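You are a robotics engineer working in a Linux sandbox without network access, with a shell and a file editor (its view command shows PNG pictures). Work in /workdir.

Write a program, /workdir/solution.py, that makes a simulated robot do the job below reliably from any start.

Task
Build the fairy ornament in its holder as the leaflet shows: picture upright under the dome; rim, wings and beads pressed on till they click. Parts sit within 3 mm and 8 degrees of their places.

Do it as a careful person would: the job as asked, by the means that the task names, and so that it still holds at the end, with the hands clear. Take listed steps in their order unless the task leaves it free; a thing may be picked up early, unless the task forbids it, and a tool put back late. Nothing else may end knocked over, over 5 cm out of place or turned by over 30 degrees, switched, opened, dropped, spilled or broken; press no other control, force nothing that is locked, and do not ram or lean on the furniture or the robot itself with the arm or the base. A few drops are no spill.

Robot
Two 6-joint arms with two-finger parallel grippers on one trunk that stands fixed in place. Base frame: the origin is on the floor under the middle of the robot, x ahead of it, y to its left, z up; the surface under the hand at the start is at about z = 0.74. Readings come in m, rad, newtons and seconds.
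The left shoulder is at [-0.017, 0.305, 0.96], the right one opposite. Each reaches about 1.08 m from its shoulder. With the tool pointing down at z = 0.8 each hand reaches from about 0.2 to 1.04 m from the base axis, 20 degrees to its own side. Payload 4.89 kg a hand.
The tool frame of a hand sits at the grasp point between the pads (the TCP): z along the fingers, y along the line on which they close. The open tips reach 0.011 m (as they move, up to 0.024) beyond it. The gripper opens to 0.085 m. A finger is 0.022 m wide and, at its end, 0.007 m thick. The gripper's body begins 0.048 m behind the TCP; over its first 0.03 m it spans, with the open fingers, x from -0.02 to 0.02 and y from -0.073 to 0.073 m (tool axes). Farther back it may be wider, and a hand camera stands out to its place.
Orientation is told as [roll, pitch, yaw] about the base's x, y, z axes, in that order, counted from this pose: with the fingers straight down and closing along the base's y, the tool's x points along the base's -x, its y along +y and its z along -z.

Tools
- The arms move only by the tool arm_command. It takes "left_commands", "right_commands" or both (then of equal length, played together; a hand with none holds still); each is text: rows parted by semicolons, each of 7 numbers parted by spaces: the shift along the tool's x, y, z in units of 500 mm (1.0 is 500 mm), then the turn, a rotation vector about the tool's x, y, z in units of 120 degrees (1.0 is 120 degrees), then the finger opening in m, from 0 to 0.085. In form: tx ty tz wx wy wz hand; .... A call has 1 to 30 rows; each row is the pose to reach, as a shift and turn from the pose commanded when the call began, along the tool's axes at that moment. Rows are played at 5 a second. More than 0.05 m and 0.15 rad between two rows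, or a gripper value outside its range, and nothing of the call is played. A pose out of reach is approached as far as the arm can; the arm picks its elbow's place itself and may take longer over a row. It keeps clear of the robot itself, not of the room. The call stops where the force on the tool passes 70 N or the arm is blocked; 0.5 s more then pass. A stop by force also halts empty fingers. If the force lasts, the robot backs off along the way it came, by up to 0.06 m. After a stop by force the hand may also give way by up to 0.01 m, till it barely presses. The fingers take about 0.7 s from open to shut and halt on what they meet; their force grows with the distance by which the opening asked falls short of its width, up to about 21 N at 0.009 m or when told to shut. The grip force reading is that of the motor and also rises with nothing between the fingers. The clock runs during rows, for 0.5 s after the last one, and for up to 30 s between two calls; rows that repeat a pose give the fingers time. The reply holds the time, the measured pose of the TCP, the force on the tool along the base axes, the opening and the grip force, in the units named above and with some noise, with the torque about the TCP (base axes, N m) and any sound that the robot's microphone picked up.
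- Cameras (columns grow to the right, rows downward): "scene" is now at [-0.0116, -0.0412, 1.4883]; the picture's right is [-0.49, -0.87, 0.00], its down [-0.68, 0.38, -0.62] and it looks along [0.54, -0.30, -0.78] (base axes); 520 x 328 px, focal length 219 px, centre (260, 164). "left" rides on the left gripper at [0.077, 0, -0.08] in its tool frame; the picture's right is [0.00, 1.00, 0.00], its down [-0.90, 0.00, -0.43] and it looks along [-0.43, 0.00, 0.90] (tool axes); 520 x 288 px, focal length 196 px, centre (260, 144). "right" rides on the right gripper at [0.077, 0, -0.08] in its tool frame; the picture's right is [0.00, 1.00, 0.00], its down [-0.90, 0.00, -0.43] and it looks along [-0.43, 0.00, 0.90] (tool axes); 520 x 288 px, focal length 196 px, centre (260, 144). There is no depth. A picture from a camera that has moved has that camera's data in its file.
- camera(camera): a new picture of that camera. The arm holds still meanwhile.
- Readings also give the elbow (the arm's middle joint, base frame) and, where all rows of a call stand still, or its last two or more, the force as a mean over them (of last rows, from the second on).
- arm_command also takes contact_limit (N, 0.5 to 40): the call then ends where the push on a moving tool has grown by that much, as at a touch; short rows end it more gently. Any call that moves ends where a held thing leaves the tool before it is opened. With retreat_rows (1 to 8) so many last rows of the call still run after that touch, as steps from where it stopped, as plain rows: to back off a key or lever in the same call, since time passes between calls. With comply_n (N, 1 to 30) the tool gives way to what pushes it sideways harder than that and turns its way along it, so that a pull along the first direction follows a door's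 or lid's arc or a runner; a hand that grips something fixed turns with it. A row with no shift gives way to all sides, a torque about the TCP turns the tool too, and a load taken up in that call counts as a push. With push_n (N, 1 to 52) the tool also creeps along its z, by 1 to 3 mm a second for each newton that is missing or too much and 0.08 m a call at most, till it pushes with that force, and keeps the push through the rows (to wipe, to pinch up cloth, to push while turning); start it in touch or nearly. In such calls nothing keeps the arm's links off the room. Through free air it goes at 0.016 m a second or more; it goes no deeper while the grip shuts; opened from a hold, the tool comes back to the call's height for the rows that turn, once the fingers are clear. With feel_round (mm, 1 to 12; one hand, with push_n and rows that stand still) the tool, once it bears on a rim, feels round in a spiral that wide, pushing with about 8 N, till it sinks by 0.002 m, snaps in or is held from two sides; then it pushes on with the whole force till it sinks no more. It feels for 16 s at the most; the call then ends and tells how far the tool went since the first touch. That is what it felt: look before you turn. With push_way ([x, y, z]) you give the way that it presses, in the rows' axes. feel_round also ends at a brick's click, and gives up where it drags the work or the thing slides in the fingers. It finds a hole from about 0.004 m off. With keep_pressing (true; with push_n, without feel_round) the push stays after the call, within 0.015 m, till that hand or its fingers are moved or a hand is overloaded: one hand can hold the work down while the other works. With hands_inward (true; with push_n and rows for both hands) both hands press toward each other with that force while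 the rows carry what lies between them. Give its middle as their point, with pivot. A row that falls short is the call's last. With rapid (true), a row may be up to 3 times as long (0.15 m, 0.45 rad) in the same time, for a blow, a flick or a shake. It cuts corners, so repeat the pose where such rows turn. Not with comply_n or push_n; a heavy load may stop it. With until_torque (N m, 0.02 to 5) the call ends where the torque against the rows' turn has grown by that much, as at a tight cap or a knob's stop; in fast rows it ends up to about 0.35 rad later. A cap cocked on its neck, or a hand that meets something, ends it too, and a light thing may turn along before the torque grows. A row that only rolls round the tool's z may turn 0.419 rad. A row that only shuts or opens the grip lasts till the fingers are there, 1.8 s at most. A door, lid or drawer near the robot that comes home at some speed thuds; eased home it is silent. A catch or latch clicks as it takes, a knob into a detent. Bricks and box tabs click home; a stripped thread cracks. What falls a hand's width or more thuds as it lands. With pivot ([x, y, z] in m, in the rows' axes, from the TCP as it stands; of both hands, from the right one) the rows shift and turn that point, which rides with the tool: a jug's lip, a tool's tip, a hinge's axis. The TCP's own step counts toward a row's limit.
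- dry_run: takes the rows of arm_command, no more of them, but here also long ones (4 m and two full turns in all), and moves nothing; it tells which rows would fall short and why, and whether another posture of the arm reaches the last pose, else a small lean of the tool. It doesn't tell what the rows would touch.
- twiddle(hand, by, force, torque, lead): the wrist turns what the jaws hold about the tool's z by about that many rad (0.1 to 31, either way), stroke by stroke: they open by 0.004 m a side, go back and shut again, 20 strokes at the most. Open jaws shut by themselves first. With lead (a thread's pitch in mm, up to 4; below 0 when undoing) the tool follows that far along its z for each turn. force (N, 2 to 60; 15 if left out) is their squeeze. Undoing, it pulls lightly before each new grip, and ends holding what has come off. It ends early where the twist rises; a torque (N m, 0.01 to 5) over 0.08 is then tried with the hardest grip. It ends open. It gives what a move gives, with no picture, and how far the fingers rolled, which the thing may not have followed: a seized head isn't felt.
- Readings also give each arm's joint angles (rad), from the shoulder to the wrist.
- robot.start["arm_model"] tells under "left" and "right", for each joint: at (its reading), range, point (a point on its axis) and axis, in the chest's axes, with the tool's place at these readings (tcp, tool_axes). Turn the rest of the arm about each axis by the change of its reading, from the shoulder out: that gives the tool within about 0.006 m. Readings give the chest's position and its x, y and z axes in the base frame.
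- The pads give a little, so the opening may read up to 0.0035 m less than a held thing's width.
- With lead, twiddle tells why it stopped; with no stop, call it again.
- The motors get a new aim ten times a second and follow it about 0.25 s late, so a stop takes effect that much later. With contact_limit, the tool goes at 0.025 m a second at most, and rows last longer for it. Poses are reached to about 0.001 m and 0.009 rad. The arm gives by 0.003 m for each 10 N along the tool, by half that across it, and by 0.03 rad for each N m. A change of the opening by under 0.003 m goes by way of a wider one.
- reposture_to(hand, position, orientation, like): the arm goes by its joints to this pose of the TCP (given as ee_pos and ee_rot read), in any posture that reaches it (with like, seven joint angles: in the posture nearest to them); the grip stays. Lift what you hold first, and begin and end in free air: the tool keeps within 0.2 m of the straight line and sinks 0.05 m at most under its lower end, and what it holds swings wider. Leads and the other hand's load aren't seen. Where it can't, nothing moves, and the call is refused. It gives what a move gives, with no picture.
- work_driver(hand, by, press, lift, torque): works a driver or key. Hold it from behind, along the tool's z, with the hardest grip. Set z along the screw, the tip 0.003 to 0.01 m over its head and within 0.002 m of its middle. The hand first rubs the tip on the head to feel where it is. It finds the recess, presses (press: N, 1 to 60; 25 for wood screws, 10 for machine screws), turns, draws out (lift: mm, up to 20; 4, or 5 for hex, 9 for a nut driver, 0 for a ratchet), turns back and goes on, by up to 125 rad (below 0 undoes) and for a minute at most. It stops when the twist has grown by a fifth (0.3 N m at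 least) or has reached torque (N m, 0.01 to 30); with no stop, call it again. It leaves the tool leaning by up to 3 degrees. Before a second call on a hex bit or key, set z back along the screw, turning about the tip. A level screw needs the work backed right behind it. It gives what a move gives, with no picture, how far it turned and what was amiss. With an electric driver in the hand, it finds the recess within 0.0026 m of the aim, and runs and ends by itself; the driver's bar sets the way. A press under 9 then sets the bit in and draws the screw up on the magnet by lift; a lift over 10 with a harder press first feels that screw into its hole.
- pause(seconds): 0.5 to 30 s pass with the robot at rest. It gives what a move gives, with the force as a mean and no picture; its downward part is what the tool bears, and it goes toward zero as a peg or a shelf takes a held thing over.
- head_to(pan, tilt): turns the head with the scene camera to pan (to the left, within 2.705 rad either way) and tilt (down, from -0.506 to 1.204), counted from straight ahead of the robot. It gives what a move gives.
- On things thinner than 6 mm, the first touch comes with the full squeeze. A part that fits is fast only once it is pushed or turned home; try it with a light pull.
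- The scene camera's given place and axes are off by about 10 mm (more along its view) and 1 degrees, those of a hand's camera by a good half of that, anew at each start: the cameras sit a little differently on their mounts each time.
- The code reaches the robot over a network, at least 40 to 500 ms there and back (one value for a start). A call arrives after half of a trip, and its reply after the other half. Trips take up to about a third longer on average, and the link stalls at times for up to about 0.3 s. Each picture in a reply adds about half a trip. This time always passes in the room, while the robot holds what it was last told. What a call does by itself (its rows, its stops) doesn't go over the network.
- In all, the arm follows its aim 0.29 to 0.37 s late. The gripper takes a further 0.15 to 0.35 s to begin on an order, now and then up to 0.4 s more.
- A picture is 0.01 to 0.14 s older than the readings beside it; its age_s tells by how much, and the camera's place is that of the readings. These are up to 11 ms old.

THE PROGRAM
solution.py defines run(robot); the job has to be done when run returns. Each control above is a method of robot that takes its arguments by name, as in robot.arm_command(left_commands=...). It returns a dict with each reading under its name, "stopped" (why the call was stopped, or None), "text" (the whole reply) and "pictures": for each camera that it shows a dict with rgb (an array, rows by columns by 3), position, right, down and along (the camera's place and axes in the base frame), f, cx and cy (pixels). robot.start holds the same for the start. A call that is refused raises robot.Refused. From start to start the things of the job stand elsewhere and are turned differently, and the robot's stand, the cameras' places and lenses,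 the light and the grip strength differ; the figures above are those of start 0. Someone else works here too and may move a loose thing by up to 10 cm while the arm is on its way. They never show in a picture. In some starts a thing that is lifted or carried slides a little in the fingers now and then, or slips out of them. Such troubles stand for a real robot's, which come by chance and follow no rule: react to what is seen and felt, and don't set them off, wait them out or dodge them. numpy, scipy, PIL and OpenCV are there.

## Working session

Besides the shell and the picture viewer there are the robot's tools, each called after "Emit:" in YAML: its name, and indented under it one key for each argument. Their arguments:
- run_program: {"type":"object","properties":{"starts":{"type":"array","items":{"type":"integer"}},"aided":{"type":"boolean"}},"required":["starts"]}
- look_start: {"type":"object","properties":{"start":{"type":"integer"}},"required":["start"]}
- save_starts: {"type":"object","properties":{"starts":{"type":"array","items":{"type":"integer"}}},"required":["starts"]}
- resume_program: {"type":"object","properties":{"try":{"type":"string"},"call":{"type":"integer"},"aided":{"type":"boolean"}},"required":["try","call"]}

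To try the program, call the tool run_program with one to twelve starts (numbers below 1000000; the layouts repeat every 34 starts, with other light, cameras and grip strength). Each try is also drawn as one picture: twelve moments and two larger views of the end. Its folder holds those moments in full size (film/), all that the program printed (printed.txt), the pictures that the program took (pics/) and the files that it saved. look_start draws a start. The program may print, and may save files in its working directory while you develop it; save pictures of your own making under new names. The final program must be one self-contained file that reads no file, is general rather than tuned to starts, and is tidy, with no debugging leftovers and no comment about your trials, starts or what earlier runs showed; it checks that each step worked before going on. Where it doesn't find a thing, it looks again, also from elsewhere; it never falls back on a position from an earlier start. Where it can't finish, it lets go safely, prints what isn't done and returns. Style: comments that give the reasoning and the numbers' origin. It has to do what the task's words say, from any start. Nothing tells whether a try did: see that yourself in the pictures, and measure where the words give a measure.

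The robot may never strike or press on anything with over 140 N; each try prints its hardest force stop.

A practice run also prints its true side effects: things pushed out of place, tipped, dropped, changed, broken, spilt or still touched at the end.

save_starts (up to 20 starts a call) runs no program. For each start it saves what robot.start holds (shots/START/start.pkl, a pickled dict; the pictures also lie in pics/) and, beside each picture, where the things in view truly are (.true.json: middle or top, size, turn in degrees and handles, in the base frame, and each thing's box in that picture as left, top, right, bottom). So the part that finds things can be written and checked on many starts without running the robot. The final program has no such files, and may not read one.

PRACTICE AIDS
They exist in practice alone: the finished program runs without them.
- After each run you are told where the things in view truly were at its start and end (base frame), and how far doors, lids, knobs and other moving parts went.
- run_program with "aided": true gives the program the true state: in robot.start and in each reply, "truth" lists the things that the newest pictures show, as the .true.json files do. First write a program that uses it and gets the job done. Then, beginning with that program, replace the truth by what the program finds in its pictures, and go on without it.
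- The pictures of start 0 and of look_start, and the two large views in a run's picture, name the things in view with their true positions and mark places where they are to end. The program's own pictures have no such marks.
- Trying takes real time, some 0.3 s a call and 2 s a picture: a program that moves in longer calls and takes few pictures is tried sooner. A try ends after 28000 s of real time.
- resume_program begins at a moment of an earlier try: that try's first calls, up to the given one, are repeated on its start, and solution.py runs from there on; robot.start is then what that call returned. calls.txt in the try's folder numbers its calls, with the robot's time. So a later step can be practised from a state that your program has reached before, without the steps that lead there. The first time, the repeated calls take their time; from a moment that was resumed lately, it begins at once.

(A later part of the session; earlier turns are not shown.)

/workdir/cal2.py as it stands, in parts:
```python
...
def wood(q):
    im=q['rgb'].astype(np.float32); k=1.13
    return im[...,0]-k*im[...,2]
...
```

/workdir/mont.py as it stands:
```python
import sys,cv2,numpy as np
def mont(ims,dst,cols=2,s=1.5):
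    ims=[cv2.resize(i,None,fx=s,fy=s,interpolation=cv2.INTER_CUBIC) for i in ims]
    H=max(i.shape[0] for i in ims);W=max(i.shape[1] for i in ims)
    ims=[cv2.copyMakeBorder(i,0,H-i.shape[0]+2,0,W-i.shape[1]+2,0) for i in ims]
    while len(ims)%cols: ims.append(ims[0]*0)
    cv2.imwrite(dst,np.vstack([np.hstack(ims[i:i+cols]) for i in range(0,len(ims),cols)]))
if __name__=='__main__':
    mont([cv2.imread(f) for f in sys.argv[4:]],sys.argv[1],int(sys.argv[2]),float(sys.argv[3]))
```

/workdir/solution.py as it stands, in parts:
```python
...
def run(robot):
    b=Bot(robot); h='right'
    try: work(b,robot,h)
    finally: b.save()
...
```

```bash
mkdir -p /workdir/src && cd /workdir && cat > src/a_base.py <<'E'
"""Builds the fairy ornament in its holder, with the right arm and its hand camera.

The holder is found first and doubles as a calibration target for the camera.  Then each part
is taken in the leaflet's order: found, fitted with a model of its outline, gripped, checked in
the fingers, lowered by touch onto its place and checked there.

Lengths are in m and angles in rad.  A pose is [x, y, z, yaw, lean x, lean y]: a turn about the
vertical followed by a lean (a level rotation vector).  The hand's own axes are x ahead, y along
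the line on which the fingers close and z up the wrist, so that yaw 0 is the rest posture.
"""
import itertools

import cv2
import numpy as np
from scipy import ndimage
from scipy.optimize import least_squares
from scipy.spatial.transform import Rotation

MM = 0.001
DEG = np.pi / 180
UP = np.array([0.0, 0.0, 1.0, 0.0, 0.0, 0.0])


class Trouble(Exception):
    """A step did not work out; the message says how."""


# ---------------------------------------------------------------------------------- poses

def pose(x=0.0, y=0.0, z=0.0, yaw=0.0, lean=(0.0, 0.0)):
    return np.array([x, y, z, yaw, *lean], float)


def wrap(angle, period=2 * np.pi):
    return (angle + period / 2) % period - period / 2


def rotation(vector):
    return cv2.Rodrigues(np.array(vector, float))[0]


def axes(p):
    return rotation([p[4], p[5], 0]) @ rotation([0, 0, p[3]])


def pose_from(place, turn, yaw_near):
    """The pose of a place and a rotation matrix; the yaw counts whole turns as yaw_near does."""
    lean = np.array([-turn[1, 2], turn[0, 2], 0.0])
    size = np.linalg.norm(lean)
    if size > 1e-9:
        lean *= np.arctan2(size, turn[2, 2]) / size
    level = rotation(-lean) @ turn
    return pose(*place, yaw_near + wrap(np.arctan2(level[1, 0], level[0, 0]) - yaw_near), lean[:2])


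def to_world(p, points):
    return points @ axes(p).T + p[:3]


def to_local(p, points):
    return (points - p[:3]) @ axes(p)


def chain(a, b):
    """Pose b, given in the axes of pose a."""
    return pose_from(to_world(a, b[:3]), axes(a) @ axes(b), a[3] + b[3])


def inverse(p):
    return pose_from(to_local(p, np.zeros(3)), axes(p).T, -p[3])


def tilt(p):
    return np.hypot(p[4], p[5])


def heading(angle):
    return np.stack([np.cos(angle), np.sin(angle)], -1)


def at_height(flat, z):
    return np.column_stack([flat, np.broadcast_to(z, len(flat))])


# ------------------------------------------------------------------------ the arm and hand

# The tool frame of the robot's calls is the hand's frame turned upside down about y.
TOOL = np.diag([-1.0, 1.0, -1.0])
# From robot.start["arm_model"]: the right arm's first joint, the wrist's three offsets, the
# stretched length of upper arm and forearm (0.817) less a reserve, and the last joint's range
# (3.05) less a reserve.
SHOULDER = np.array([0.06, -0.42, 0.96])
WRIST_SIDE, WRIST_OUT, WRIST_UP = 0.127, 0.100, 0.242
ARM_LENGTH = 0.80
ROLL_RANGE = 2.9
FULLY_OPEN = 0.085


def fingertip(opening):
    """How far the tips reach below the grasp point.

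    The fingers swing on links 57 mm long, which gives the stated 11 mm when open and 24 mm
    when nearly shut.
    """
    return np.sqrt(0.0571 ** 2 - (opening / 2 - 0.0049) ** 2) - 0.0325


def finger_boxes(opening):
    """Both fingers as boxes (low corner, high corner) in the hand's axes.

    Pad, the backing behind it and two stretches of the linkage, as half width, span outward
    from the pad's face and span upward from the tip (mm; from the hand camera's pictures).
    """
    boxes = []
    for half, out, up in ((11, (0, 7), (0, 38)), (8, (7, 14), (8, 40)),
                          (14, (0, 32), (39, 60)), (19, (0, 48), (54, 80))):
        for side in (1, -1):
            y = sorted(side * (opening / 2 + o * MM) for o in out)
            z = [u * MM - fingertip(opening) for u in up]
            boxes.append([[-half * MM, y[0], z[0]], [half * MM, y[1], z[1]]])
    return np.array(boxes)


def arm_strain(p):
    """The shares of its length and of its last joint's range that the arm needs for a pose."""
    turn = axes(p)
    wrist = p[:3] + WRIST_UP * turn[:, 2] - SHOULDER
    swing = np.arctan2(wrist[1], wrist[0]) - np.arcsin(min(1, WRIST_SIDE / np.hypot(*wrist[:2])))
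    side = np.array([-np.sin(swing), np.cos(swing), 0])
    out = np.cross(side, turn[:, 2])
    out /= np.linalg.norm(out)
    stretch = np.linalg.norm(wrist - WRIST_OUT * out - WRIST_SIDE * side)
    roll = np.arctan2(out @ turn[:, 1], out @ turn[:, 0])
    roll = swing - p[3] + wrap(roll - swing + p[3])
    return stretch / ARM_LENGTH, abs(roll) / ROLL_RANGE


def in_reach(p):
    return max(arm_strain(p)) <= 1


class Hand:
    """One arm.  It keeps the commanded pose (aim), since every call counts from that."""

    def __init__(self, robot, side):
        self.robot, self.side = robot, side
        self.reply = robot.start
        self.aim = pose()
        self.aim = self.pose
        self.opening = min(self.width, FULLY_OPEN)
        self.clicked = False

    @property
    def pose(self):
        turn = Rotation.from_euler('xyz', self.reply[self.side + '_ee_rot']).as_matrix()
        return pose_from(self.reply[self.side + '_ee_pos'], turn, self.aim[3])

    @property
    def width(self):
        return self.reply[self.side + '_gripper_width']

    def move(self, *goals, opening=None, step=0.04, hold=0, **options):
        """Goes through the goals on straight lines; tells whether it got to the last one."""
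        if opening is not None:
            self.opening = opening
        path = [self.aim]
        for goal in goals:
            way = goal - path[-1]
            # Rows may be 0.05 m and 0.15 rad apart.
            rows = max(np.linalg.norm(way[:3]) / step, (abs(way[3]) + tilt(way)) / 0.14, 1)
            path += list(np.linspace(path[-1], goal, int(np.ceil(rows)) + 1)[1:])
        path = path[1:] + [path[-1]] * hold
        # 22 rows turn by less than half a turn, so their rotation vectors are unambiguous.
        return all(self.play(path[k:k + 22], options) for k in range(0, len(path), 22))

    def play(self, path, options):
        tool = axes(self.aim) @ TOOL
        rows = []
        for p in path:
            shift = (p[:3] - self.aim[:3]) @ tool / 0.5
            turn = Rotation.from_matrix(tool.T @ axes(p) @ TOOL).as_rotvec() / (120 * DEG)
            rows.append(' '.join('%.6f' % v for v in (*shift, *turn, self.opening)))
        self.reply = self.robot.arm_command(**{self.side + '_commands': '; '.join(rows)}, **options)
        self.clicked |= 'snap' in self.reply['text']
        arrived = not self.reply['stopped'] and 'out of reach' not in self.reply['text']
        if arrived:
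            self.aim = path[-1]
        else:
            self.aim = min(path, key=lambda p: np.linalg.norm(p[:3] - self.pose[:3])
                           + 0.1 * abs(wrap(p[3] - self.pose[3])))
        if not arrived or 'push_n' in options:
            self.aim = self.pose
        return arrived

    def grip(self, opening):
        self.move(self.aim, opening=opening, hold=2)

    def settle(self, goal, within=0.4 * MM):
        """Takes out the 1 to 2 mm that joint friction leaves after a move."""
        for _ in range(4):
            miss = goal - self.pose
            if np.linalg.norm(miss[:2]) < within and abs(miss[2]) < 2 * within:
                break
            miss[3:] = 0
            self.move(self.aim + miss, hold=1)


# ------------------------------------------------------------------------------ the camera

# The hand camera as the robot's description gives it, in the hand's axes: its place, and its
# right, down and viewing directions as columns.
CAMERA_AT = np.array([-0.077, 0.0, 0.08])
CAMERA_AXES = rotation([0, -25.5 * DEG, 0]) @ np.array([[0.0, 1, 0], [1, 0, 0], [0, 0, -1]])


class Camera:
    """What is learnt about the hand camera during a run."""

    def __init__(self):
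        self.mount = np.zeros(6)    # shift and turn from the stated mount
        self.bias = np.zeros(3)     # the pictures' places less the arm's readings
        self.white = None           # the bare table's colour


class View:
    """One picture of the hand camera, in units of the bare table's colour."""

    def __init__(self, picture, opening, camera):
        self.camera, self.opening = camera, opening
        rgb = picture['rgb'].astype(np.float32)
        if camera.white is None:
            camera.white = np.median(rgb[:len(rgb) // 2].reshape(-1, 3), axis=0)
        self.image = rgb / camera.white
        self.turn = np.array([picture[k] for k in ('right', 'down', 'along')]).T @ CAMERA_AXES.T
        self.place = np.array(picture['position']) - self.turn @ CAMERA_AT
        self.focal = picture['f']
        self.centre = np.array([picture['cx'], picture['cy']]) - 0.5
        self.clear = self.beside_fingers()

    @property
    def hand(self):
        return pose_from(self.place - self.camera.bias, self.turn, 0)

    @property
    def eye(self):
        return self.place - self.camera.bias + self.turn @ (CAMERA_AT + self.camera.mount[:3])

    @property
    def axes(self):
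        return self.turn @ CAMERA_AXES @ rotation(self.camera.mount[3:])

    def project(self, points):
        seen = (points - self.eye) @ self.axes
        return seen[..., :2] / np.maximum(seen[..., 2:], 0.005) * self.focal + self.centre

    def on_level(self, pixel, z):
        """The point at height z that a pixel shows."""
        ray = self.axes @ np.append((np.asarray(pixel) - self.centre) / self.focal, 1)
        return self.eye + ray * (z - self.eye[2]) / min(ray[2], -1e-3)

    def cover(self, solids, margin=0):
        """The pixels that convex solids (given by their corners) cover."""
        mask = np.zeros(self.image.shape[:2], np.uint8)
        for corners in solids:
            hull = cv2.convexHull(np.round(self.project(corners) * 8).astype(np.int32))
            cv2.fillConvexPoly(mask, hull, 1, shift=3)
        return cv2.dilate(mask, np.ones((2 * margin + 1,) * 2, np.uint8)) > 0

    def beside_fingers(self):
        hand = self.hand
        return ~self.cover([to_world(hand, np.array(list(itertools.product(*box.T))))
                            for box in finger_boxes(self.opening)], margin=2)

    def read(self, layer, pixels, outside=0.0):
        """A picture-sized layer's values at an array (rows by columns) of pixels."""
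        return cv2.remap(layer.astype(np.float32, copy=False), pixels.astype(np.float32), None,
                         cv2.INTER_LINEAR, borderValue=(outside,) * 3)

    def from_above(self, layer, chart, z):
        """A layer redrawn on a chart for things at height z, and where it can be trusted."""
        pixels = self.project(chart.points(z))
        return self.read(layer, pixels), self.read(self.clear, pixels) > 0.99


class Chart:
    """A level grid: rows run along x and columns along y."""

    def __init__(self, middle, half, cell):
        self.cell = cell
        count = np.round(np.broadcast_to(half, 2) / cell).astype(int)
        self.corner = np.asarray(middle[:2]) - count * cell
        self.shape = tuple(2 * count + 1)

    def place(self, index):
        return self.corner + np.asarray(index) * self.cell

    def points(self, z):
        flat = self.place(np.moveaxis(np.indices(self.shape), 0, -1))
        return np.dstack([flat, np.full(self.shape, z)])

    def fill(self, outlines):
        """The share of each cell that level polygons cover."""
        mask = np.zeros(self.shape, np.uint8)
        for outline in outlines:
            corners = (outline[:, :2] - self.corner)[:, ::-1] / self.cell
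            cv2.fillPoly(mask, [np.round(corners * 16).astype(np.int32)], 255, shift=4)
        return mask.astype(np.float32) / 255


def ramp(value, low, high):
    return np.clip((value - low) / (high - low), 0, 1)


def hue_and_strength(colour):
    """Hue in degrees (0 is red-pink, 90 yellow) and chroma as a share of the brightness."""
    r, g, b = np.moveaxis(colour, -1, 0)
    across, along = r - g, ((r + g) / 2 - b) * 1.155
    return np.arctan2(along, across) / DEG, 3 * np.hypot(across, along) / (r + g + b + 0.05)


def tint(hue, spread, weakest):
    """A test for a colour: 1 within the spread of its hue, fading to 0 at twice that."""
    def likeness(colour):
        h, strength = hue_and_strength(colour)
        return (ramp(abs(wrap(h - hue, 360)), 2 * spread, spread)
                * ramp(strength, 0.6 * weakest, weakest)).astype(np.float32)
    return likeness


def strongest(response, steps):
    """Where along each row a response peaks (between samples), and how high."""
    k = np.clip(response.argmax(1), 1, len(steps) - 2)
    a, b, c = (response[np.arange(len(k)), k + j] for j in (-1, 0, 1))
    between = np.clip((a - c) / np.minimum(2 * (a - 2 * b + c), -1e-9), -1, 1)
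    return steps[k] + between * (steps[1] - steps[0]), b


def across_edge(view, pixels, normals, reach):
    """Colour profiles across an outline, their steps in pixels, and which are in plain view."""
    steps = np.arange(-reach - 2, reach + 2.01, 0.25)
    line = pixels[:, None] + normals[:, None] * steps[:, None]
    middle = line[:, abs(steps) <= 1.5]
    return view.read(view.image, line, 1.0), steps, view.read(view.clear, middle).min(1) > 0.99


def slope(profiles):
    """Change per pixel along the profiles, smoothed over 0.6 pixels against the grain."""
    return 4 * ndimage.gaussian_filter1d(profiles, 2.4, axis=1, order=1, mode='nearest')


def best_match(layer, trusted, chart, pattern, yaws):
    """Slides a pattern, drawn by pattern(yaw), over a chart: best score, place and yaw.

    A pattern is positive where the layer should be 1 and negative where it should be 0; both
    halves are scaled to sum to one, so a perfect match scores 1.
    """
    best = (-1.0, None, None)
    for yaw in yaws:
        weights = pattern(yaw)
        good, bad = np.maximum(weights, 0), np.maximum(-weights, 0)
        score = cv2.filter2D(layer * trusted, -1, good / good.sum() - bad / bad.sum(),
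                             borderType=cv2.BORDER_CONSTANT)
        index = np.unravel_index(score.argmax(), score.shape)
        if score[index] > best[0]:
            best = (float(score[index]), chart.place(index), yaw)
    return best

E
cat > src/b_holder.py <<'E'

# ------------------------------------------------------------------------------ the holder

# Measured in close pictures.  The holder's frame has its origin on top of the wooden block,
# under the middle of the ornament's back, with x toward the hanging ring.
BLOCK_HALF = np.array([84.2, 56.1]) * MM
BLOCK_HEIGHT = 18 * MM
PLATE = 3 * MM
PLATE_OVAL = np.array([33.5, 27.9]) * MM
ARM_HALF = 8 * MM
# Each arm of the back, as the middle of its round end and the way it points.
ARMS = [(np.array([x, side * y]) * MM, side * way * DEG)
        for x, y, way in ((18.2, 42.5, 72.7), (-21.2, 40.4, 111.1)) for side in (1, -1)]
TAIL, RING = -69.3 * MM, 66.5 * MM
STATED_TABLE = 0.74
WOOD = tint(63, 12, 0.35)


def ellipse(half, count=48):
    return heading(np.linspace(0, 2 * np.pi, count, endpoint=False)) * half


def rectangle(half):
    return np.array([[1, 1], [-1, 1], [-1, -1], [1, -1]]) * half


def hull(*point_sets):
    return cv2.convexHull(np.vstack(point_sets).astype(np.float32))[:, 0].astype(float)


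def plate_outlines():
    bars = [(end, end - 0.03 * heading(way)) for end, way in ARMS]
    bars += [((TAIL, 0), (0.0515, 0)), ((RING, 0), (RING, 0))]
    return [ellipse(PLATE_OVAL)] + [hull(ellipse(ARM_HALF) + a, ellipse(ARM_HALF) + b)
                                    for a, b in bars]


def holder_edges():
    """Points on the edges between wood and not wood: places, outward normals, is it the plate."""
    pieces = []
    for end, way in ARMS + [(np.array([TAIL, 0]), np.pi), (np.array([RING, 0]), 0)]:
        normals = heading(way + np.linspace(-80, 80, 13) * DEG)
        pieces.append((end + ARM_HALF * normals, normals, True))
    flanks = [(end, way, 0, 0.011) for end, way in ARMS]
    flanks += [(np.zeros(2), way, 0.037, 0.049) for way in (0, np.pi)]
    for (end, way, near, far), side in itertools.product(flanks, (1, -1)):
        normal = heading(way + side * np.pi / 2)
        spine = end - np.linspace(near, far, 7)[:, None] * heading(way)
        pieces.append((spine + ARM_HALF * normal, np.tile(normal, (7, 1)), True))
    corners = rectangle(BLOCK_HALF)
    for k in range(4):
        share = np.linspace(0.05, 0.95, 30)[:, None]
        pieces.append((corners[k - 1] * (1 - share) + corners[k] * share,
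                       np.tile(heading(k * np.pi / 2), (30, 1)), False))
    return (np.vstack([p[0] for p in pieces]), np.vstack([p[1] for p in pieces]),
            np.concatenate([np.full(len(p[0]), p[2]) for p in pieces]))


def match_holder(view, middle, half, cell, yaws):
    """The best place for a wooden block with the star-shaped back on it: score and pose."""
    z = STATED_TABLE + BLOCK_HEIGHT
    chart, stamp = Chart(middle, half, cell), Chart((0, 0), 0.115, cell)

    def pattern(yaw):
        def drawn(outlines):
            return stamp.fill([to_world(pose(yaw=yaw), at_height(o, 0)) for o in outlines])
        block, plate = drawn([rectangle(BLOCK_HALF)]), drawn(plate_outlines())
        return 1.5 * block - 0.5 * drawn([rectangle(BLOCK_HALF + 0.008)]) - 2 * plate

    score, place, yaw = best_match(*view.from_above(WOOD(view.image), chart, z), chart, pattern, yaws)
    return score, pose(*place, z, yaw)


def calibrate(views, holder):
    """Fits the camera's mount and the holder's pose to the holder's edges in several views.

    Returns the holder's pose and the median miss in pixels.
    """
    camera = views[0].camera
    flat, outward, of_plate = holder_edges()

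    def unpack(values):
        camera.mount = values[:6]
        return pose(*values[6:])

    values = np.concatenate([camera.mount, holder[:4]])
    for reach in (9, 6, 4, 2.5, 1.5):
        holder, sightings = unpack(values), []
        for view in views:
            # An edge that faces away from the camera shows at its top, any other at its foot.
            away = ((to_local(holder, view.eye)[:2] - flat) * outward).sum(1) < 0
            points = at_height(flat, np.where(away & of_plate, PLATE, 0))
            pixels = view.project(to_world(holder, points))
            along = at_height(outward @ [[0, 1], [-1, 0]], 0) * 0.1 * MM
            normals = (view.project(to_world(holder, points + along)) - pixels) @ [[0, 1], [-1, 0]]
            normals /= np.linalg.norm(normals, axis=1, keepdims=True)
            profiles, steps, seen = across_edge(view, pixels, normals, reach)
            # Red less blue is 0 on the table and on steel, whatever the light, and high on wood.
            rise = slope(profiles[..., 0] - profiles[..., 2]) * np.where(of_plate, 1, -1)[:, None]
            offset, strength = strongest(rise * (abs(steps) <= reach), steps)
            keep = seen & (strength > 0.06) & (away | of_plate)
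            sightings.append((view, points[keep], (pixels + normals * offset[:, None])[keep],
                              normals[keep]))

        def misses(values):
            holder = unpack(values)
            return np.concatenate([((view.project(to_world(holder, points)) - found) * normals).sum(1)
                                   for view, points, found, normals in sightings])

        if sum(len(s[1]) for s in sightings) < 60 * len(views):
            raise Trouble("the holder's edges don't show")
        fit = least_squares(misses, values, loss='cauchy', f_scale=reach / 6, x_scale=MM, max_nfev=20)
        values = fit.x
    return unpack(values), np.median(abs(fit.fun))

E
cat > t2.py <<'E'
exec(open('src/a_base.py').read()+open('src/b_holder.py').read())
import pickle,time
L=pickle.load(open('runs/005_start0/log.pkl','rb'))
cam=Camera(); cam.white=np.median(L[28]['rgb'][:140].reshape(-1,3),0).astype(np.float32)
V=[View(L[i],.085,cam) for i in (10,12,13,14,15,17)]
cam.bias=np.mean([v.place-L[i]['read']['right_ee_pos'] for v,i in zip(V,(10,12,13,14,15,17))],0); print(cam.bias)
t=time.time()
s,h=match_holder(V[0],(.55,-.3),.2,.002,np.arange(-180,180,10)*DEG); print(s,h,time.time()-t)
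for y in (0,180): print(match_holder(V[0],h,.13,.001,np.arange(y-6,y+7,2)*DEG),time.time()-t)
print(calibrate(V,h),cam.mount*1000,time.time()-t)
for q in L[::5]:
    p=pose_from(q['read']['right_ee_pos'],Rotation.from_euler('xyz',q['read']['right_ee_rot']).as_matrix(),0); print(np.round(arm_strain(p),3),arm_strain(p)[1]*2.9,q['read']['right_joint angles'])
E
python t2.py
```

```text
[ 0.00067963  0.00081354 -0.00073403]
0.7880063652992249 [ 0.564 -0.32   0.758  0.     0.     0.   ] 0.25974059104919434
(0.810282289981842, array([ 0.564, -0.321,  0.758,  0.   ,  0.   ,  0.   ])) 0.3748490810394287
(0.7897429466247559, array([ 0.562     , -0.321     ,  0.758     ,  3.14159265,  0.        ,
        0.        ])) 0.5012798309326172
(array([ 0.55987275, -0.32019504,  0.75804815,  0.00319786,  0.        ,
        0.        ]), np.float64(0.2957492464222946)) [-5.55317756  1.52840981  1.7589257  -6.55185839 -5.38091874  2.70816539] 1.1560254096984863
[0.54  0.015] 0.04464304868988492 [-0.066, 0.405, 0.0, 2.033, 2.44, 1.571, -0.058]
[0.541 0.017] 0.05014453078787021 [-0.066, 0.405, 0.0, 2.033, 2.438, 1.567, -0.063]
[0.558 0.019] 0.05584018210097025 [-0.07, 0.309, 0.0, 1.991, 2.295, 1.569, -0.07]
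[0.565 0.45 ] 1.3042851687138972 [0.23, 0.483, 0.0, 1.977, 2.354, 1.995, -1.318]
[0.574 0.56 ] 1.6245861820467455 [0.216, 0.466, 0.0, 1.955, 2.421, 1.567, 1.611]
[0.432 0.369] 1.069634406707496 [0.312, 0.314, 0.0, 2.278, 2.59, 1.569, -1.086]
[0.567 0.358] 1.0396015970436943 [-0.367, 0.496, 0.0, 1.972, 2.463, 1.567, 1.028]
[0.58  0.621] 1.8017947211019751 [-0.41, 0.511, 0.0, 1.941, 2.457, 1.566, -1.813]
[0.294 0.339] 0.9841008838339156 [-0.433, 0.122, 0.0, 2.569, 2.688, 1.571, 0.963]
[0.192 0.649] 1.882387530444242 [-0.904, -0.031, 0.0, 2.777, 2.506, 0.967, -1.918]
```

```bash
cd /workdir && cat > t2.py <<'E'
src=open('src/a_base.py').read()+open('src/b_holder.py').read()
src=src.replace("return unpack(values), np.median(abs(fit.fun))","global S,F; S=sightings; F=fit.fun\n    return unpack(values), np.median(abs(fit.fun))")
exec(src)
import pickle,time
from mont import mont
np.set_printoptions(suppress=True,precision=2,linewidth=150)
L=pickle.load(open('runs/005_start0/log.pkl','rb'))
for idx in ((10,12,13,14,15,17),(0,2,7,12,14,15,16,17),range(20)):
  cam=Camera(); cam.white=np.median(L[28]['rgb'][:140].reshape(-1,3),0).astype(np.float32)
  V=[View(L[i],.085,cam) for i in idx]
  cam.bias=np.mean([v.place-L[i]['read']['right_ee_pos'] for v,i in zip(V,idx)],0)
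  h,m=calibrate(V,pose(.563,-.321,.758)); print(h*1000,m,cam.mount*1000)
  i=0;o=[]
  for v,P,f,n in S:
    r=F[i:i+len(P)]; i+=len(P); blk=(abs(P[:,0])>.084)|(abs(P[:,1])>.056)
    o.append('%.2f/%.2f/%.2f'%(np.median(r[blk]),np.median(r[~blk&(P[:,2]>0)]),np.median(r[~blk&(P[:,2]==0)])))
  print(*o)
print(calibrate(V,pose(.563,-.321,.758,np.pi)))
E
python t2.py
```

```text
[ 559.87 -320.19  758.05    3.27    0.      0.  ] 0.2946614875719036 [-5.56  1.52  1.76 -6.62 -5.33  2.62]
-0.22/-0.01/0.13 0.52/0.15/0.94 0.17/-0.02/1.36 0.34/0.17/1.16 -0.00/-0.31/0.17 -0.02/-0.22/0.37
[ 559.9  -320.19  757.6     2.72    0.      0.  ] 0.26839396935714777 [-4.88  1.73  1.5  -3.26 -6.39  2.91]
0.24/-0.05/0.36 -0.06/-0.21/0.13 -0.03/-0.32/0.34 0.45/-0.05/1.40 0.29/0.01/1.45 -0.00/-0.30/0.14 0.19/-0.14/0.12 0.01/-0.23/0.37
[ 559.93 -320.14  757.78    1.8     0.      0.  ] 0.26800555523514735 [-5.1   1.78  1.55 -4.77 -6.74  3.81]
0.21/-0.01/0.30 0.01/-0.02/0.42 -0.07/-0.22/0.12 0.12/-0.14/0.31 0.08/-0.14/0.62 0.37/-0.01/0.39 0.06/-0.08/0.43 -0.03/-0.29/0.28 0.07/-0.29/0.78 -0.05/-0.19/0.09 -0.12/-0.05/0.28 -0.12/-0.05/0.09 0.45/-0.02/1.36 0.18/-0.12/1.46 0.32/0.12/1.48 0.04/-0.28/0.12 0.22/-0.13/0.05 0.07/-0.21/0.28 0.16/-0.07/0.84 0.33/-0.11/0.67
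(array([ 0.56, -0.32,  0.76,  3.14,  0.  ,  0.  ]), np.float64(0.5206414324881952))
```

```bash
cd /workdir && cat > t3.py <<'E'
exec(open('src/a_base.py').read()+open('src/b_holder.py').read())
import pickle,time
np.set_printoptions(suppress=True,precision=2,linewidth=150)
L=pickle.load(open('runs/005_start0/log.pkl','rb'))
def go(idx,g,free):
  global BLOCK_HALF,ARM_HALF,ARMS,TAIL,RING,PLATE
  cam=Camera(); cam.white=np.median(L[28]['rgb'][:140].reshape(-1,3),0).astype(np.float32)
  V=[View(L[i],.085,cam) for i in idx]
  cam.bias=np.mean([v.place-L[i]['read']['right_ee_pos'] for v,i in zip(V,idx)],0)
  x=np.r_[-.005,.0017,.0015,-.004,-.006,.003,.56,-.32,.758,0,g]; x0=x.copy()
  def pts(x):
    global BLOCK_HALF,ARM_HALF,ARMS,TAIL,RING,PLATE
    cam.mount=x[:6]; h=pose(*x[6:10]); g=x[10:]
    BLOCK_HALF=g[:2];ARM_HALF=g[2];TAIL=g[3];RING=g[4];PLATE=g[5]
    ARMS=[(np.array([a,s*b]),s*w) for a,b,w in(g[6:9],g[9:12]) for s in(1,-1)]
    flat,out,pl=holder_edges(); res=[]
    for v in V:
        e=to_local(h,v.eye); d=((e[:2]-flat)*out).sum(1); a=np.arctan2(-d,e[2]); r=np.where(pl,g[12],g[13])
        P=at_height(flat-out*(r*(1-np.cos(a)))[:,None],np.where(pl,PLATE,0)-r*(1-np.sin(a)))
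        res.append((v.project(to_world(h,P)),v.project(to_world(h,P+at_height(out@[[0,1],[-1,0]],0)*1e-4)),d<-.003,pl))
    return res
  for reach in(3,2,1.5,1.5):
    S=[]
    for v,(u,u2,away,pl) in zip(V,pts(x)):
        n=(u2-u)@[[0,1],[-1,0]]; n/=np.linalg.norm(n,axis=1)[:,None]
        pr,st,seen=across_edge(v,u,n,reach); o,s=strongest(slope(pr[...,0]-pr[...,2])*np.where(pl,1,-1)[:,None]*(abs(st)<=reach),st)
        S.append((seen&(s>.06)&away,u+n*o[:,None],n,pl))
    f=lambda x:np.r_[np.concatenate([((r[0]-u)*n).sum(1)[k] for r,(k,u,n,_) in zip(pts(x),S)]),(x-x0)[10:]*(300 if free else 1e6)]
    o=least_squares(f,x,loss='cauchy',f_scale=reach/6,x_scale=1e-3,max_nfev=15);x=o.x
  print(x[:10]*1000,np.median(abs(o.fun)),len(o.fun)); 
  if free: print(x[10:]*1000,x[[18,21]]/DEG)
  return x[10:]
g=np.array([.0842,.0561,.008,-.0693,.0665,.003,.0182,.0425,72.7*DEG,-.0212,.0404,111.1*DEG,.0005,.001])
g=go(range(20),g,1)
for idx in ((10,12,13,14,15,17),(0,2,7,12,14,15,16,17),(0,2,7,15,17,13),(5,7,12,15,3),(0,2,4,7)): go(idx,g,0)
E
python t3.py
```

```text
[  -4.52    1.78    1.63   -1.21   -6.78    4.44  559.9  -320.12  757.49    1.09] 0.1729243297690547 4106
[  84.62   56.43    8.08  -69.03   66.56    2.91   18.22   42.48 1268.96  -21.25   40.5  1938.55   -0.46    1.01] [ 72.71 111.07]
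[  -4.36    1.49    1.51   -0.5    -5.23    4.05  559.84 -320.16  757.45    1.62] 0.15951740344883805 1259
[  -4.49    1.7     1.53   -1.01   -6.42    4.33  559.88 -320.15  757.41    1.42] 0.17261127559503084 1717
[  -4.52    1.72    1.6    -1.02   -6.38    2.97  559.9  -320.16  757.46    2.53] 0.16508839342708395 1322
[  -4.79    1.79    1.62   -3.03   -6.55    4.71  559.85 -319.98  757.68    0.66] 0.17715200875994552 1053
[  -4.64    1.35   -0.62   -1.78   -2.84   -5.17  559.94 -320.11  755.21   11.63] 0.17638735080795917 844
```

```bash
cd /workdir && sed -e 's/r=np.where(pl,g\[12\],g\[13\])/r=0*d/' -e 's/idx in ((10,12,13,14,15,17),/idx in ((10,12,13,14,15,17),(0,2,7,15,17,18,19),/' t3.py > t4.py && python t4.py
```

```text
[  -4.46    1.79    1.6    -0.94   -6.83    4.53  559.9  -320.11  756.92    1.04] 0.17799026357284448 4104
[  84.51   56.34    8.1   -69.     66.53    3.78   18.21   42.46 1268.98  -21.25   40.49 1938.51    0.5     1.  ] [ 72.71 111.07]
[  -4.32    1.51    1.51   -0.24   -5.37    4.18  559.84 -320.17  756.91    1.47] 0.1675968377928849 1257
[  -4.59    1.78    1.37   -1.95   -6.86    3.66  559.89 -320.13  756.79    1.79] 0.15820638860795916 1451
[  -4.36    1.72    1.56   -0.25   -6.52    4.35  559.88 -320.14  756.87    1.47] 0.17140122781125172 1715
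[  -4.37    1.73    1.6    -0.14   -6.45    2.99  559.9  -320.15  756.88    2.54] 0.16576164470092514 1321
[  -4.66    1.81    1.65   -2.22   -6.7     4.85  559.85 -319.99  757.13    0.53] 0.17241384663538561 1053
[  -4.54   -0.29    7.69   -1.39   10.79  -33.39  559.93 -320.09  762.96   43.07] 0.174749800777746 844
```

```bash
cd /workdir && python - <<'E'
s=open('src/b_holder.py').read()
s=s.replace("BLOCK_HALF = np.array([84.2, 56.1]) * MM\nBLOCK_HEIGHT = 18 * MM","BLOCK_HALF = np.array([84.5, 56.3]) * MM\nBLOCK_HEIGHT = 18 * MM\nBLOCK_ROUNDING = 0.8 * MM")
s=s.replace("ARM_HALF = 8 * MM","ARM_HALF = 8.1 * MM").replace("-21.2, 40.4","-21.2, 40.5").replace("-69.3 * MM","-69.0 * MM")
s=s.replace("""            # An edge that faces away from the camera shows at its top, any other at its foot.
            away = ((to_local(holder, view.eye)[:2] - flat) * outward).sum(1) < 0
            points = at_height(flat, np.where(away & of_plate, PLATE, 0))
""","""            # Only edges that face away are used: the others lie in shadow or mirror the wood.
            away = ((to_local(holder, view.eye)[:2] - flat) * outward).sum(1) < -3 * MM
""").replace("keep = seen & (strength > 0.06) & (away | of_plate)","keep = seen & away & (strength > 0.06)")
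s=s.replace("    flat, outward, of_plate = holder_edges()\n","    flat, outward, of_plate = holder_edges()\n    points = at_height(flat, np.where(of_plate, PLATE, -BLOCK_ROUNDING))\n")
s=s.replace("""            return np.concatenate([((view.project(to_world(holder, points)) - found) * normals).sum(1)
                                   for view, points, found, normals in sightings])""","""            return np.concatenate([((view.project(to_world(holder, used)) - found) * normals).sum(1)
                                   for view, used, found, normals in sightings])""")
open('src/b_holder.py','w').write(s)
E
cat > src/collect.py <<'E'

def run(robot):
    import pickle
    log=[]
    try: collect(robot,log)
    finally: pickle.dump(log,open('log.pkl','wb'))
def collect(robot,log):
    left=Hand(robot,'left'); left.move(pose(*left.aim[:2],1.09),pose(.42,.48,1.09))
    hand=Hand(robot,'right'); cam=Camera(); offs=[]; T={}
    def look(p,tag,opening=FULLY_OPEN):
        p=p.copy()
        while arm_strain(p)[0]>1.01:
            d=p[:2]-SHOULDER[:2]; p[:2]-=d/np.linalg.norm(d)*.005
        if not hand.move(p,hold=2,opening=opening): print('!!',tag,hand.reply['text'][-300:])
        o=robot.camera(camera='right'); q=dict(o['pictures']['right']); q.update(tag=tag,truth=o.get('truth'),read={k:v for k,v in hand.reply.items() if k not in('truth','pictures')}); log.append(q)
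        for t in q['truth'] or []: T[t['name'],round(t['centre'][0],2)]=t
        v=View(q,hand.width,cam); offs.append(v.place-hand.pose[:3]); cam.bias=np.median(offs,0); return v
    v=look(pose(.58,-.35,1.04),'over')
    s,h=match_holder(v,(.7,-.35),.35,.003,np.arange(-90,90,10)*DEG); print('over',round(s,2),h[:4].round(3))
    if np.cos(h[3])<0: h[3]+=np.pi
    V=[]
    for yaw,lean,back,z in((0,0,-.03,.10),(0,-20,.0,.075),(90,25,-.05,.055),(90,-20,0,.075),(0,0,-.03,.06),(-90,25,-.05,.055),(-90,-20,0,.075)):
        d=heading(yaw*DEG); V.append(look(pose(*(h[:2]-back*d),h[2]+z,yaw*DEG,lean*DEG*np.array([-d[1],d[0]])),'holder'))
        if len(V)==1: s,h=match_holder(V[0],h,.14,.001,h[3]+np.arange(-10,11,2)*DEG); print('close',round(s,2),h[:4].round(3))
    h,m=calibrate(V,h); print('cal',(h[:4]*1000).round(1),round(m,3),(cam.mount*1000).round(1),'bias',(cam.bias*1000).round(2),np.std(offs,0).round(5))
    hand.move(pose(*h[:2],.88))
    for k,dx in enumerate((-.22,-.05,.115)):
        for dy in (-.3,-.03,.24)[::1 if k%2==0 else -1]: look(pose(h[0]+dx,h[1]+dy,.88),'survey')
    for (n,_),t in list(T.items()):
        if n in('glass dome','dusted clay oval','pearl bead','brass rim'):
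            c=np.array(t['centre'])
            if n=='glass dome': print(t)
            for yaw,fw,z in ((0,.04,.07),(50,0,.055))[:2 if n!='pearl bead' else 1]:
                p=pose(*(c[:2]+fw*heading(yaw*DEG)),c[2]+z,yaw*DEG); p[0]=min(p[0],h[0]+.135)
                hand.move(pose(*hand.aim[:2],.85,hand.aim[3]),pose(min(p[0],h[0]+.08),p[1],.85,p[3])) if arm_strain(p)[0]<.99 else hand.move(pose(*hand.aim[:2],.85,hand.aim[3]))
                look(p,n)
    hand.move(pose(*h[:2],.9))
E
cat src/a_base.py src/b_holder.py src/collect.py > solution.py
```

```text
(no output)
```

Emit:
run_program:
  starts: [1,6,7]
  aided: true

```text
start 1: the program ran to its end; ended at 99 s after 64 calls; force stops 0; side effects: none; picture: runs/008_start1/film.png
truly, at the start (base frame, m): dusted clay oval middle [0.732, -0.19, 0.761], turned -85.0 degrees; brass rim middle [0.842, -0.084, 0.747], turned 56.0 degrees; purple wing middle [0.828, -0.222, 0.746], turned 92.0 degrees; pink wing middle [0.577, -0.216, 0.746], turned 57.0 degrees; green wing middle [0.583, -0.324, 0.746], turned -49.0 degrees; yellow wing middle [0.784, -0.521, 0.746], turned -32.0 degrees; pearl bead middle [0.849, -0.43, 0.747], turned -50.0 degrees; pearl bead middle [0.685, -0.561, 0.747], turned 75.0 degrees; picket fence middle [0.7, 0.045, 0.757], turned -85.0 degrees; window wall middle [0.702, 0.145, 0.771], turned -93.0 degrees; picket fence middle [0.76, 0.045, 0.757], turned -94.0 degrees; drying rest middle [0.737, -0.154, 0.749], turned -97.0 degrees; window wall middle [0.772, 0.145, 0.771], turned -84.0 degrees; signpost middle [0.834, 0.066, 0.765], turned -100.0 degrees; plain wall middle [0.702, 0.24, 0.771], turned -86.0 degrees; ornament back middle [0.759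, -0.32, 0.764], turned -90.0 degrees
truly, at the end (base frame, m): dusted clay oval middle [0.732, -0.19, 0.761], turned -85.0 degrees; glass dome middle [0.902, -0.238, 0.746], turned 92.0 degrees; brass rim middle [0.842, -0.084, 0.747], turned 56.0 degrees; purple wing middle [0.828, -0.222, 0.746], turned 92.0 degrees; pink wing middle [0.577, -0.216, 0.746], turned 57.0 degrees; green wing middle [0.583, -0.324, 0.746], turned -49.0 degrees; yellow wing middle [0.784, -0.521, 0.746], turned -32.0 degrees; pearl bead middle [0.874, -0.285, 0.747], turned -59.0 degrees; pearl bead middle [0.849, -0.43, 0.747], turned -50.0 degrees; pearl bead middle [0.685, -0.561, 0.747], turned 75.0 degrees; ornament back middle [0.759, -0.32, 0.764], turned -90.0 degrees; drying rest middle [0.737, -0.154, 0.749], turned -97.0 degrees; leaflet middle [1.066, -0.337, 0.873], turned -90.0 degrees; picket fence middle [0.76, 0.045, 0.757], turned -94.0 degrees; picket fence middle [0.7, 0.045, 0.757], turned -85.0 degrees; signpost middle [0.834, 0.066, 0.765], turned -100.0 degrees
over 0.7 [ 0.757 -0.329  0.758  0.   ]
close 0.73 [ 0.761 -0.326  0.758  0.   ]
cal [ 759.9 -320.   757.7   10. ] 0.151 [-2.8  4.1 11.4  3.1 10.2 -9. ] bias [ 1.    0.55 -0.7 ] [1.7e-04 1.7e-04 9.0e-05]
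{'name': 'glass dome', 'centre': [0.902, -0.238, 0.746], 'size': [0.042, 0.054, 0.012], 'yaw': 92.0, 'tilt': 0, 'foot_top_z': [0.74, 0.752]}

start 6: the program ran to its end; ended at 96 s after 64 calls; force stops 0; side effects: none; picture: runs/008_start6/film.png
truly, at the start (base frame, m): dusted clay oval middle [0.583, -0.156, 0.761], turned -96.0 degrees; glass dome middle [0.651, -0.1, 0.75], turned -10.0 degrees; brass rim middle [0.834, -0.079, 0.747], turned -130.0 degrees; purple wing middle [0.531, -0.46, 0.746], turned 146.0 degrees; pink wing middle [0.681, -0.493, 0.746], turned 104.0 degrees; green wing middle [0.562, -0.607, 0.746], turned -159.0 degrees; yellow wing middle [0.797, -0.467, 0.746], turned 120.0 degrees; pearl bead middle [0.817, -0.575, 0.747], turned 17.0 degrees; pearl bead middle [0.806, -0.328, 0.747], turned 6.0 degrees; pearl bead middle [0.516, -0.539, 0.747], turned 15.0 degrees; picket fence middle [0.6, 0.045, 0.757], turned -85.0 degrees; drying rest middle [0.594, -0.121, 0.749], turned -108.0 degrees; picket fence middle [0.66, 0.045, 0.757], turned -94.0 degrees; signpost middle [0.734, 0.066, 0.765], turned -100.0 degrees; window wall middle [0.602, 0.145, 0.771], turned -93.0 degrees; window wall middle [0.672, 0.145, 0.771], turned -84.0 degrees
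truly, at the end (base frame, m): dusted clay oval middle [0.583, -0.156, 0.761], turned -96.0 degrees; glass dome middle [0.651, -0.1, 0.75], turned -10.0 degrees; brass rim middle [0.834, -0.079, 0.747], turned -130.0 degrees; purple wing middle [0.531, -0.46, 0.746], turned 146.0 degrees; pink wing middle [0.681, -0.493, 0.746], turned 104.0 degrees; green wing middle [0.562, -0.607, 0.746], turned -159.0 degrees; yellow wing middle [0.797, -0.467, 0.746], turned 120.0 degrees; pearl bead middle [0.817, -0.575, 0.747], turned 17.0 degrees; pearl bead middle [0.806, -0.328, 0.747], turned 6.0 degrees; ornament back middle [0.659, -0.32, 0.764], turned -90.0 degrees; drying rest middle [0.594, -0.121, 0.749], turned -108.0 degrees; leaflet middle [0.962, -0.36, 0.873], turned -88.0 degrees; picket fence middle [0.66, 0.045, 0.757], turned -94.0 degrees; picket fence middle [0.6, 0.045, 0.757], turned -85.0 degrees; signpost middle [0.734, 0.066, 0.765], turned -100.0 degrees; plain wall middle [0.602, 0.24, 0.771], turned -86.0 degrees
over 0.8 [ 0.658 -0.32   0.758  0.   ]
close 0.87 [ 0.659 -0.318  0.758  0.   ]
cal [ 660.1 -320.1  757.4   -2.1] 0.16 [ 0.2 -4.1  3.5  0.4  6.8  9.7] bias [-0.72  0.14 -0.54] [2.2e-04 7.0e-05 2.0e-04]
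{'name': 'glass dome', 'centre': [0.651, -0.1, 0.75], 'size': [0.042, 0.054, 0.012], 'yaw': -10.0, 'tilt': 12, 'foot_top_z': [0.739, 0.761]}

start 7: the program ran to its end; ended at 94 s after 64 calls; force stops 0; side effects: none; picture: runs/008_start7/film.png
truly, at the start (base frame, m): dusted clay oval middle [0.441, -0.206, 0.761], turned -73.0 degrees; glass dome middle [0.715, -0.059, 0.752], turned 62.0 degrees; brass rim middle [0.693, -0.264, 0.747], turned -164.0 degrees; purple wing middle [0.625, -0.112, 0.746], turned 112.0 degrees; pink wing middle [0.707, -0.11, 0.746], turned 92.0 degrees; green wing middle [0.592, -0.606, 0.746], turned 47.0 degrees; yellow wing middle [0.429, -0.64, 0.746], turned -98.0 degrees; pearl bead middle [0.633, -0.46, 0.747], turned 51.0 degrees; pearl bead middle [0.44, -0.487, 0.747], turned 94.0 degrees; pearl bead middle [0.529, -0.201, 0.747], turned -101.0 degrees; picket fence middle [0.5, 0.045, 0.757], turned -85.0 degrees; drying rest middle [0.438, -0.169, 0.749], turned -85.0 degrees; picket fence middle [0.56, 0.045, 0.757], turned -94.0 degrees; window wall middle [0.502, 0.145, 0.771], turned -93.0 degrees; signpost middle [0.634, 0.066, 0.765], turned -100.0 degrees; window wall middle [0.572, 0.145, 0.771], turned -84.0 degrees
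truly, at the end (base frame, m): dusted clay oval middle [0.441, -0.206, 0.761], turned -73.0 degrees; glass dome middle [0.715, -0.059, 0.752], turned 62.0 degrees; brass rim middle [0.693, -0.264, 0.747], turned -164.0 degrees; purple wing middle [0.625, -0.112, 0.746], turned 112.0 degrees; pink wing middle [0.707, -0.11, 0.746], turned 92.0 degrees; green wing middle [0.592, -0.606, 0.746], turned 47.0 degrees; pearl bead middle [0.633, -0.46, 0.747], turned 51.0 degrees; pearl bead middle [0.44, -0.487, 0.747], turned 94.0 degrees; pearl bead middle [0.529, -0.201, 0.747], turned -101.0 degrees; ornament back middle [0.559, -0.32, 0.764], turned -90.0 degrees; drying rest middle [0.438, -0.169, 0.749], turned -85.0 degrees; leaflet middle [0.869, -0.32, 0.873], turned -90.0 degrees; picket fence middle [0.56, 0.045, 0.757], turned -94.0 degrees; picket fence middle [0.5, 0.045, 0.757], turned -85.0 degrees; plain wall middle [0.502, 0.24, 0.771], turned -86.0 degrees; signpost middle [0.634, 0.066, 0.765], turned -100.0 degrees
over 0.83 [ 0.55  -0.314  0.758  0.   ]
close 0.9 [ 0.554 -0.314  0.758  0.   ]
cal [ 560.  -320.2  757.5    2.3] 0.19 [  3.8  -5.7  -1.7 -16.7  -2.5   1.5] bias [ 0.65 -0.24 -0.53] [0.0001  0.00021 0.00016]
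{'name': 'glass dome', 'centre': [0.715, -0.059, 0.752], 'size': [0.042, 0.054, 0.012], 'yaw': 62.0, 'tilt': 17, 'foot_top_z': [0.737, 0.768]}
```

```bash
cd /workdir && python - <<'E'
import pickle,cv2
from mont import mont
L=pickle.load(open('runs/008_start1/log.pkl','rb'))
mont([q['rgb'][...,::-1] for q in L if q['tag']=='survey'],'v/a.png',3,1)
ims=[]
for s in (1,6,7):
    L=pickle.load(open(f'runs/008_start{s}/log.pkl','rb'))
    ims+=[q['rgb'][20:240,130:390,::-1] for q in L if q['tag']=='glass dome']
mont(ims,'v/b.png',3,2)
E
```

```text
(no output)
```

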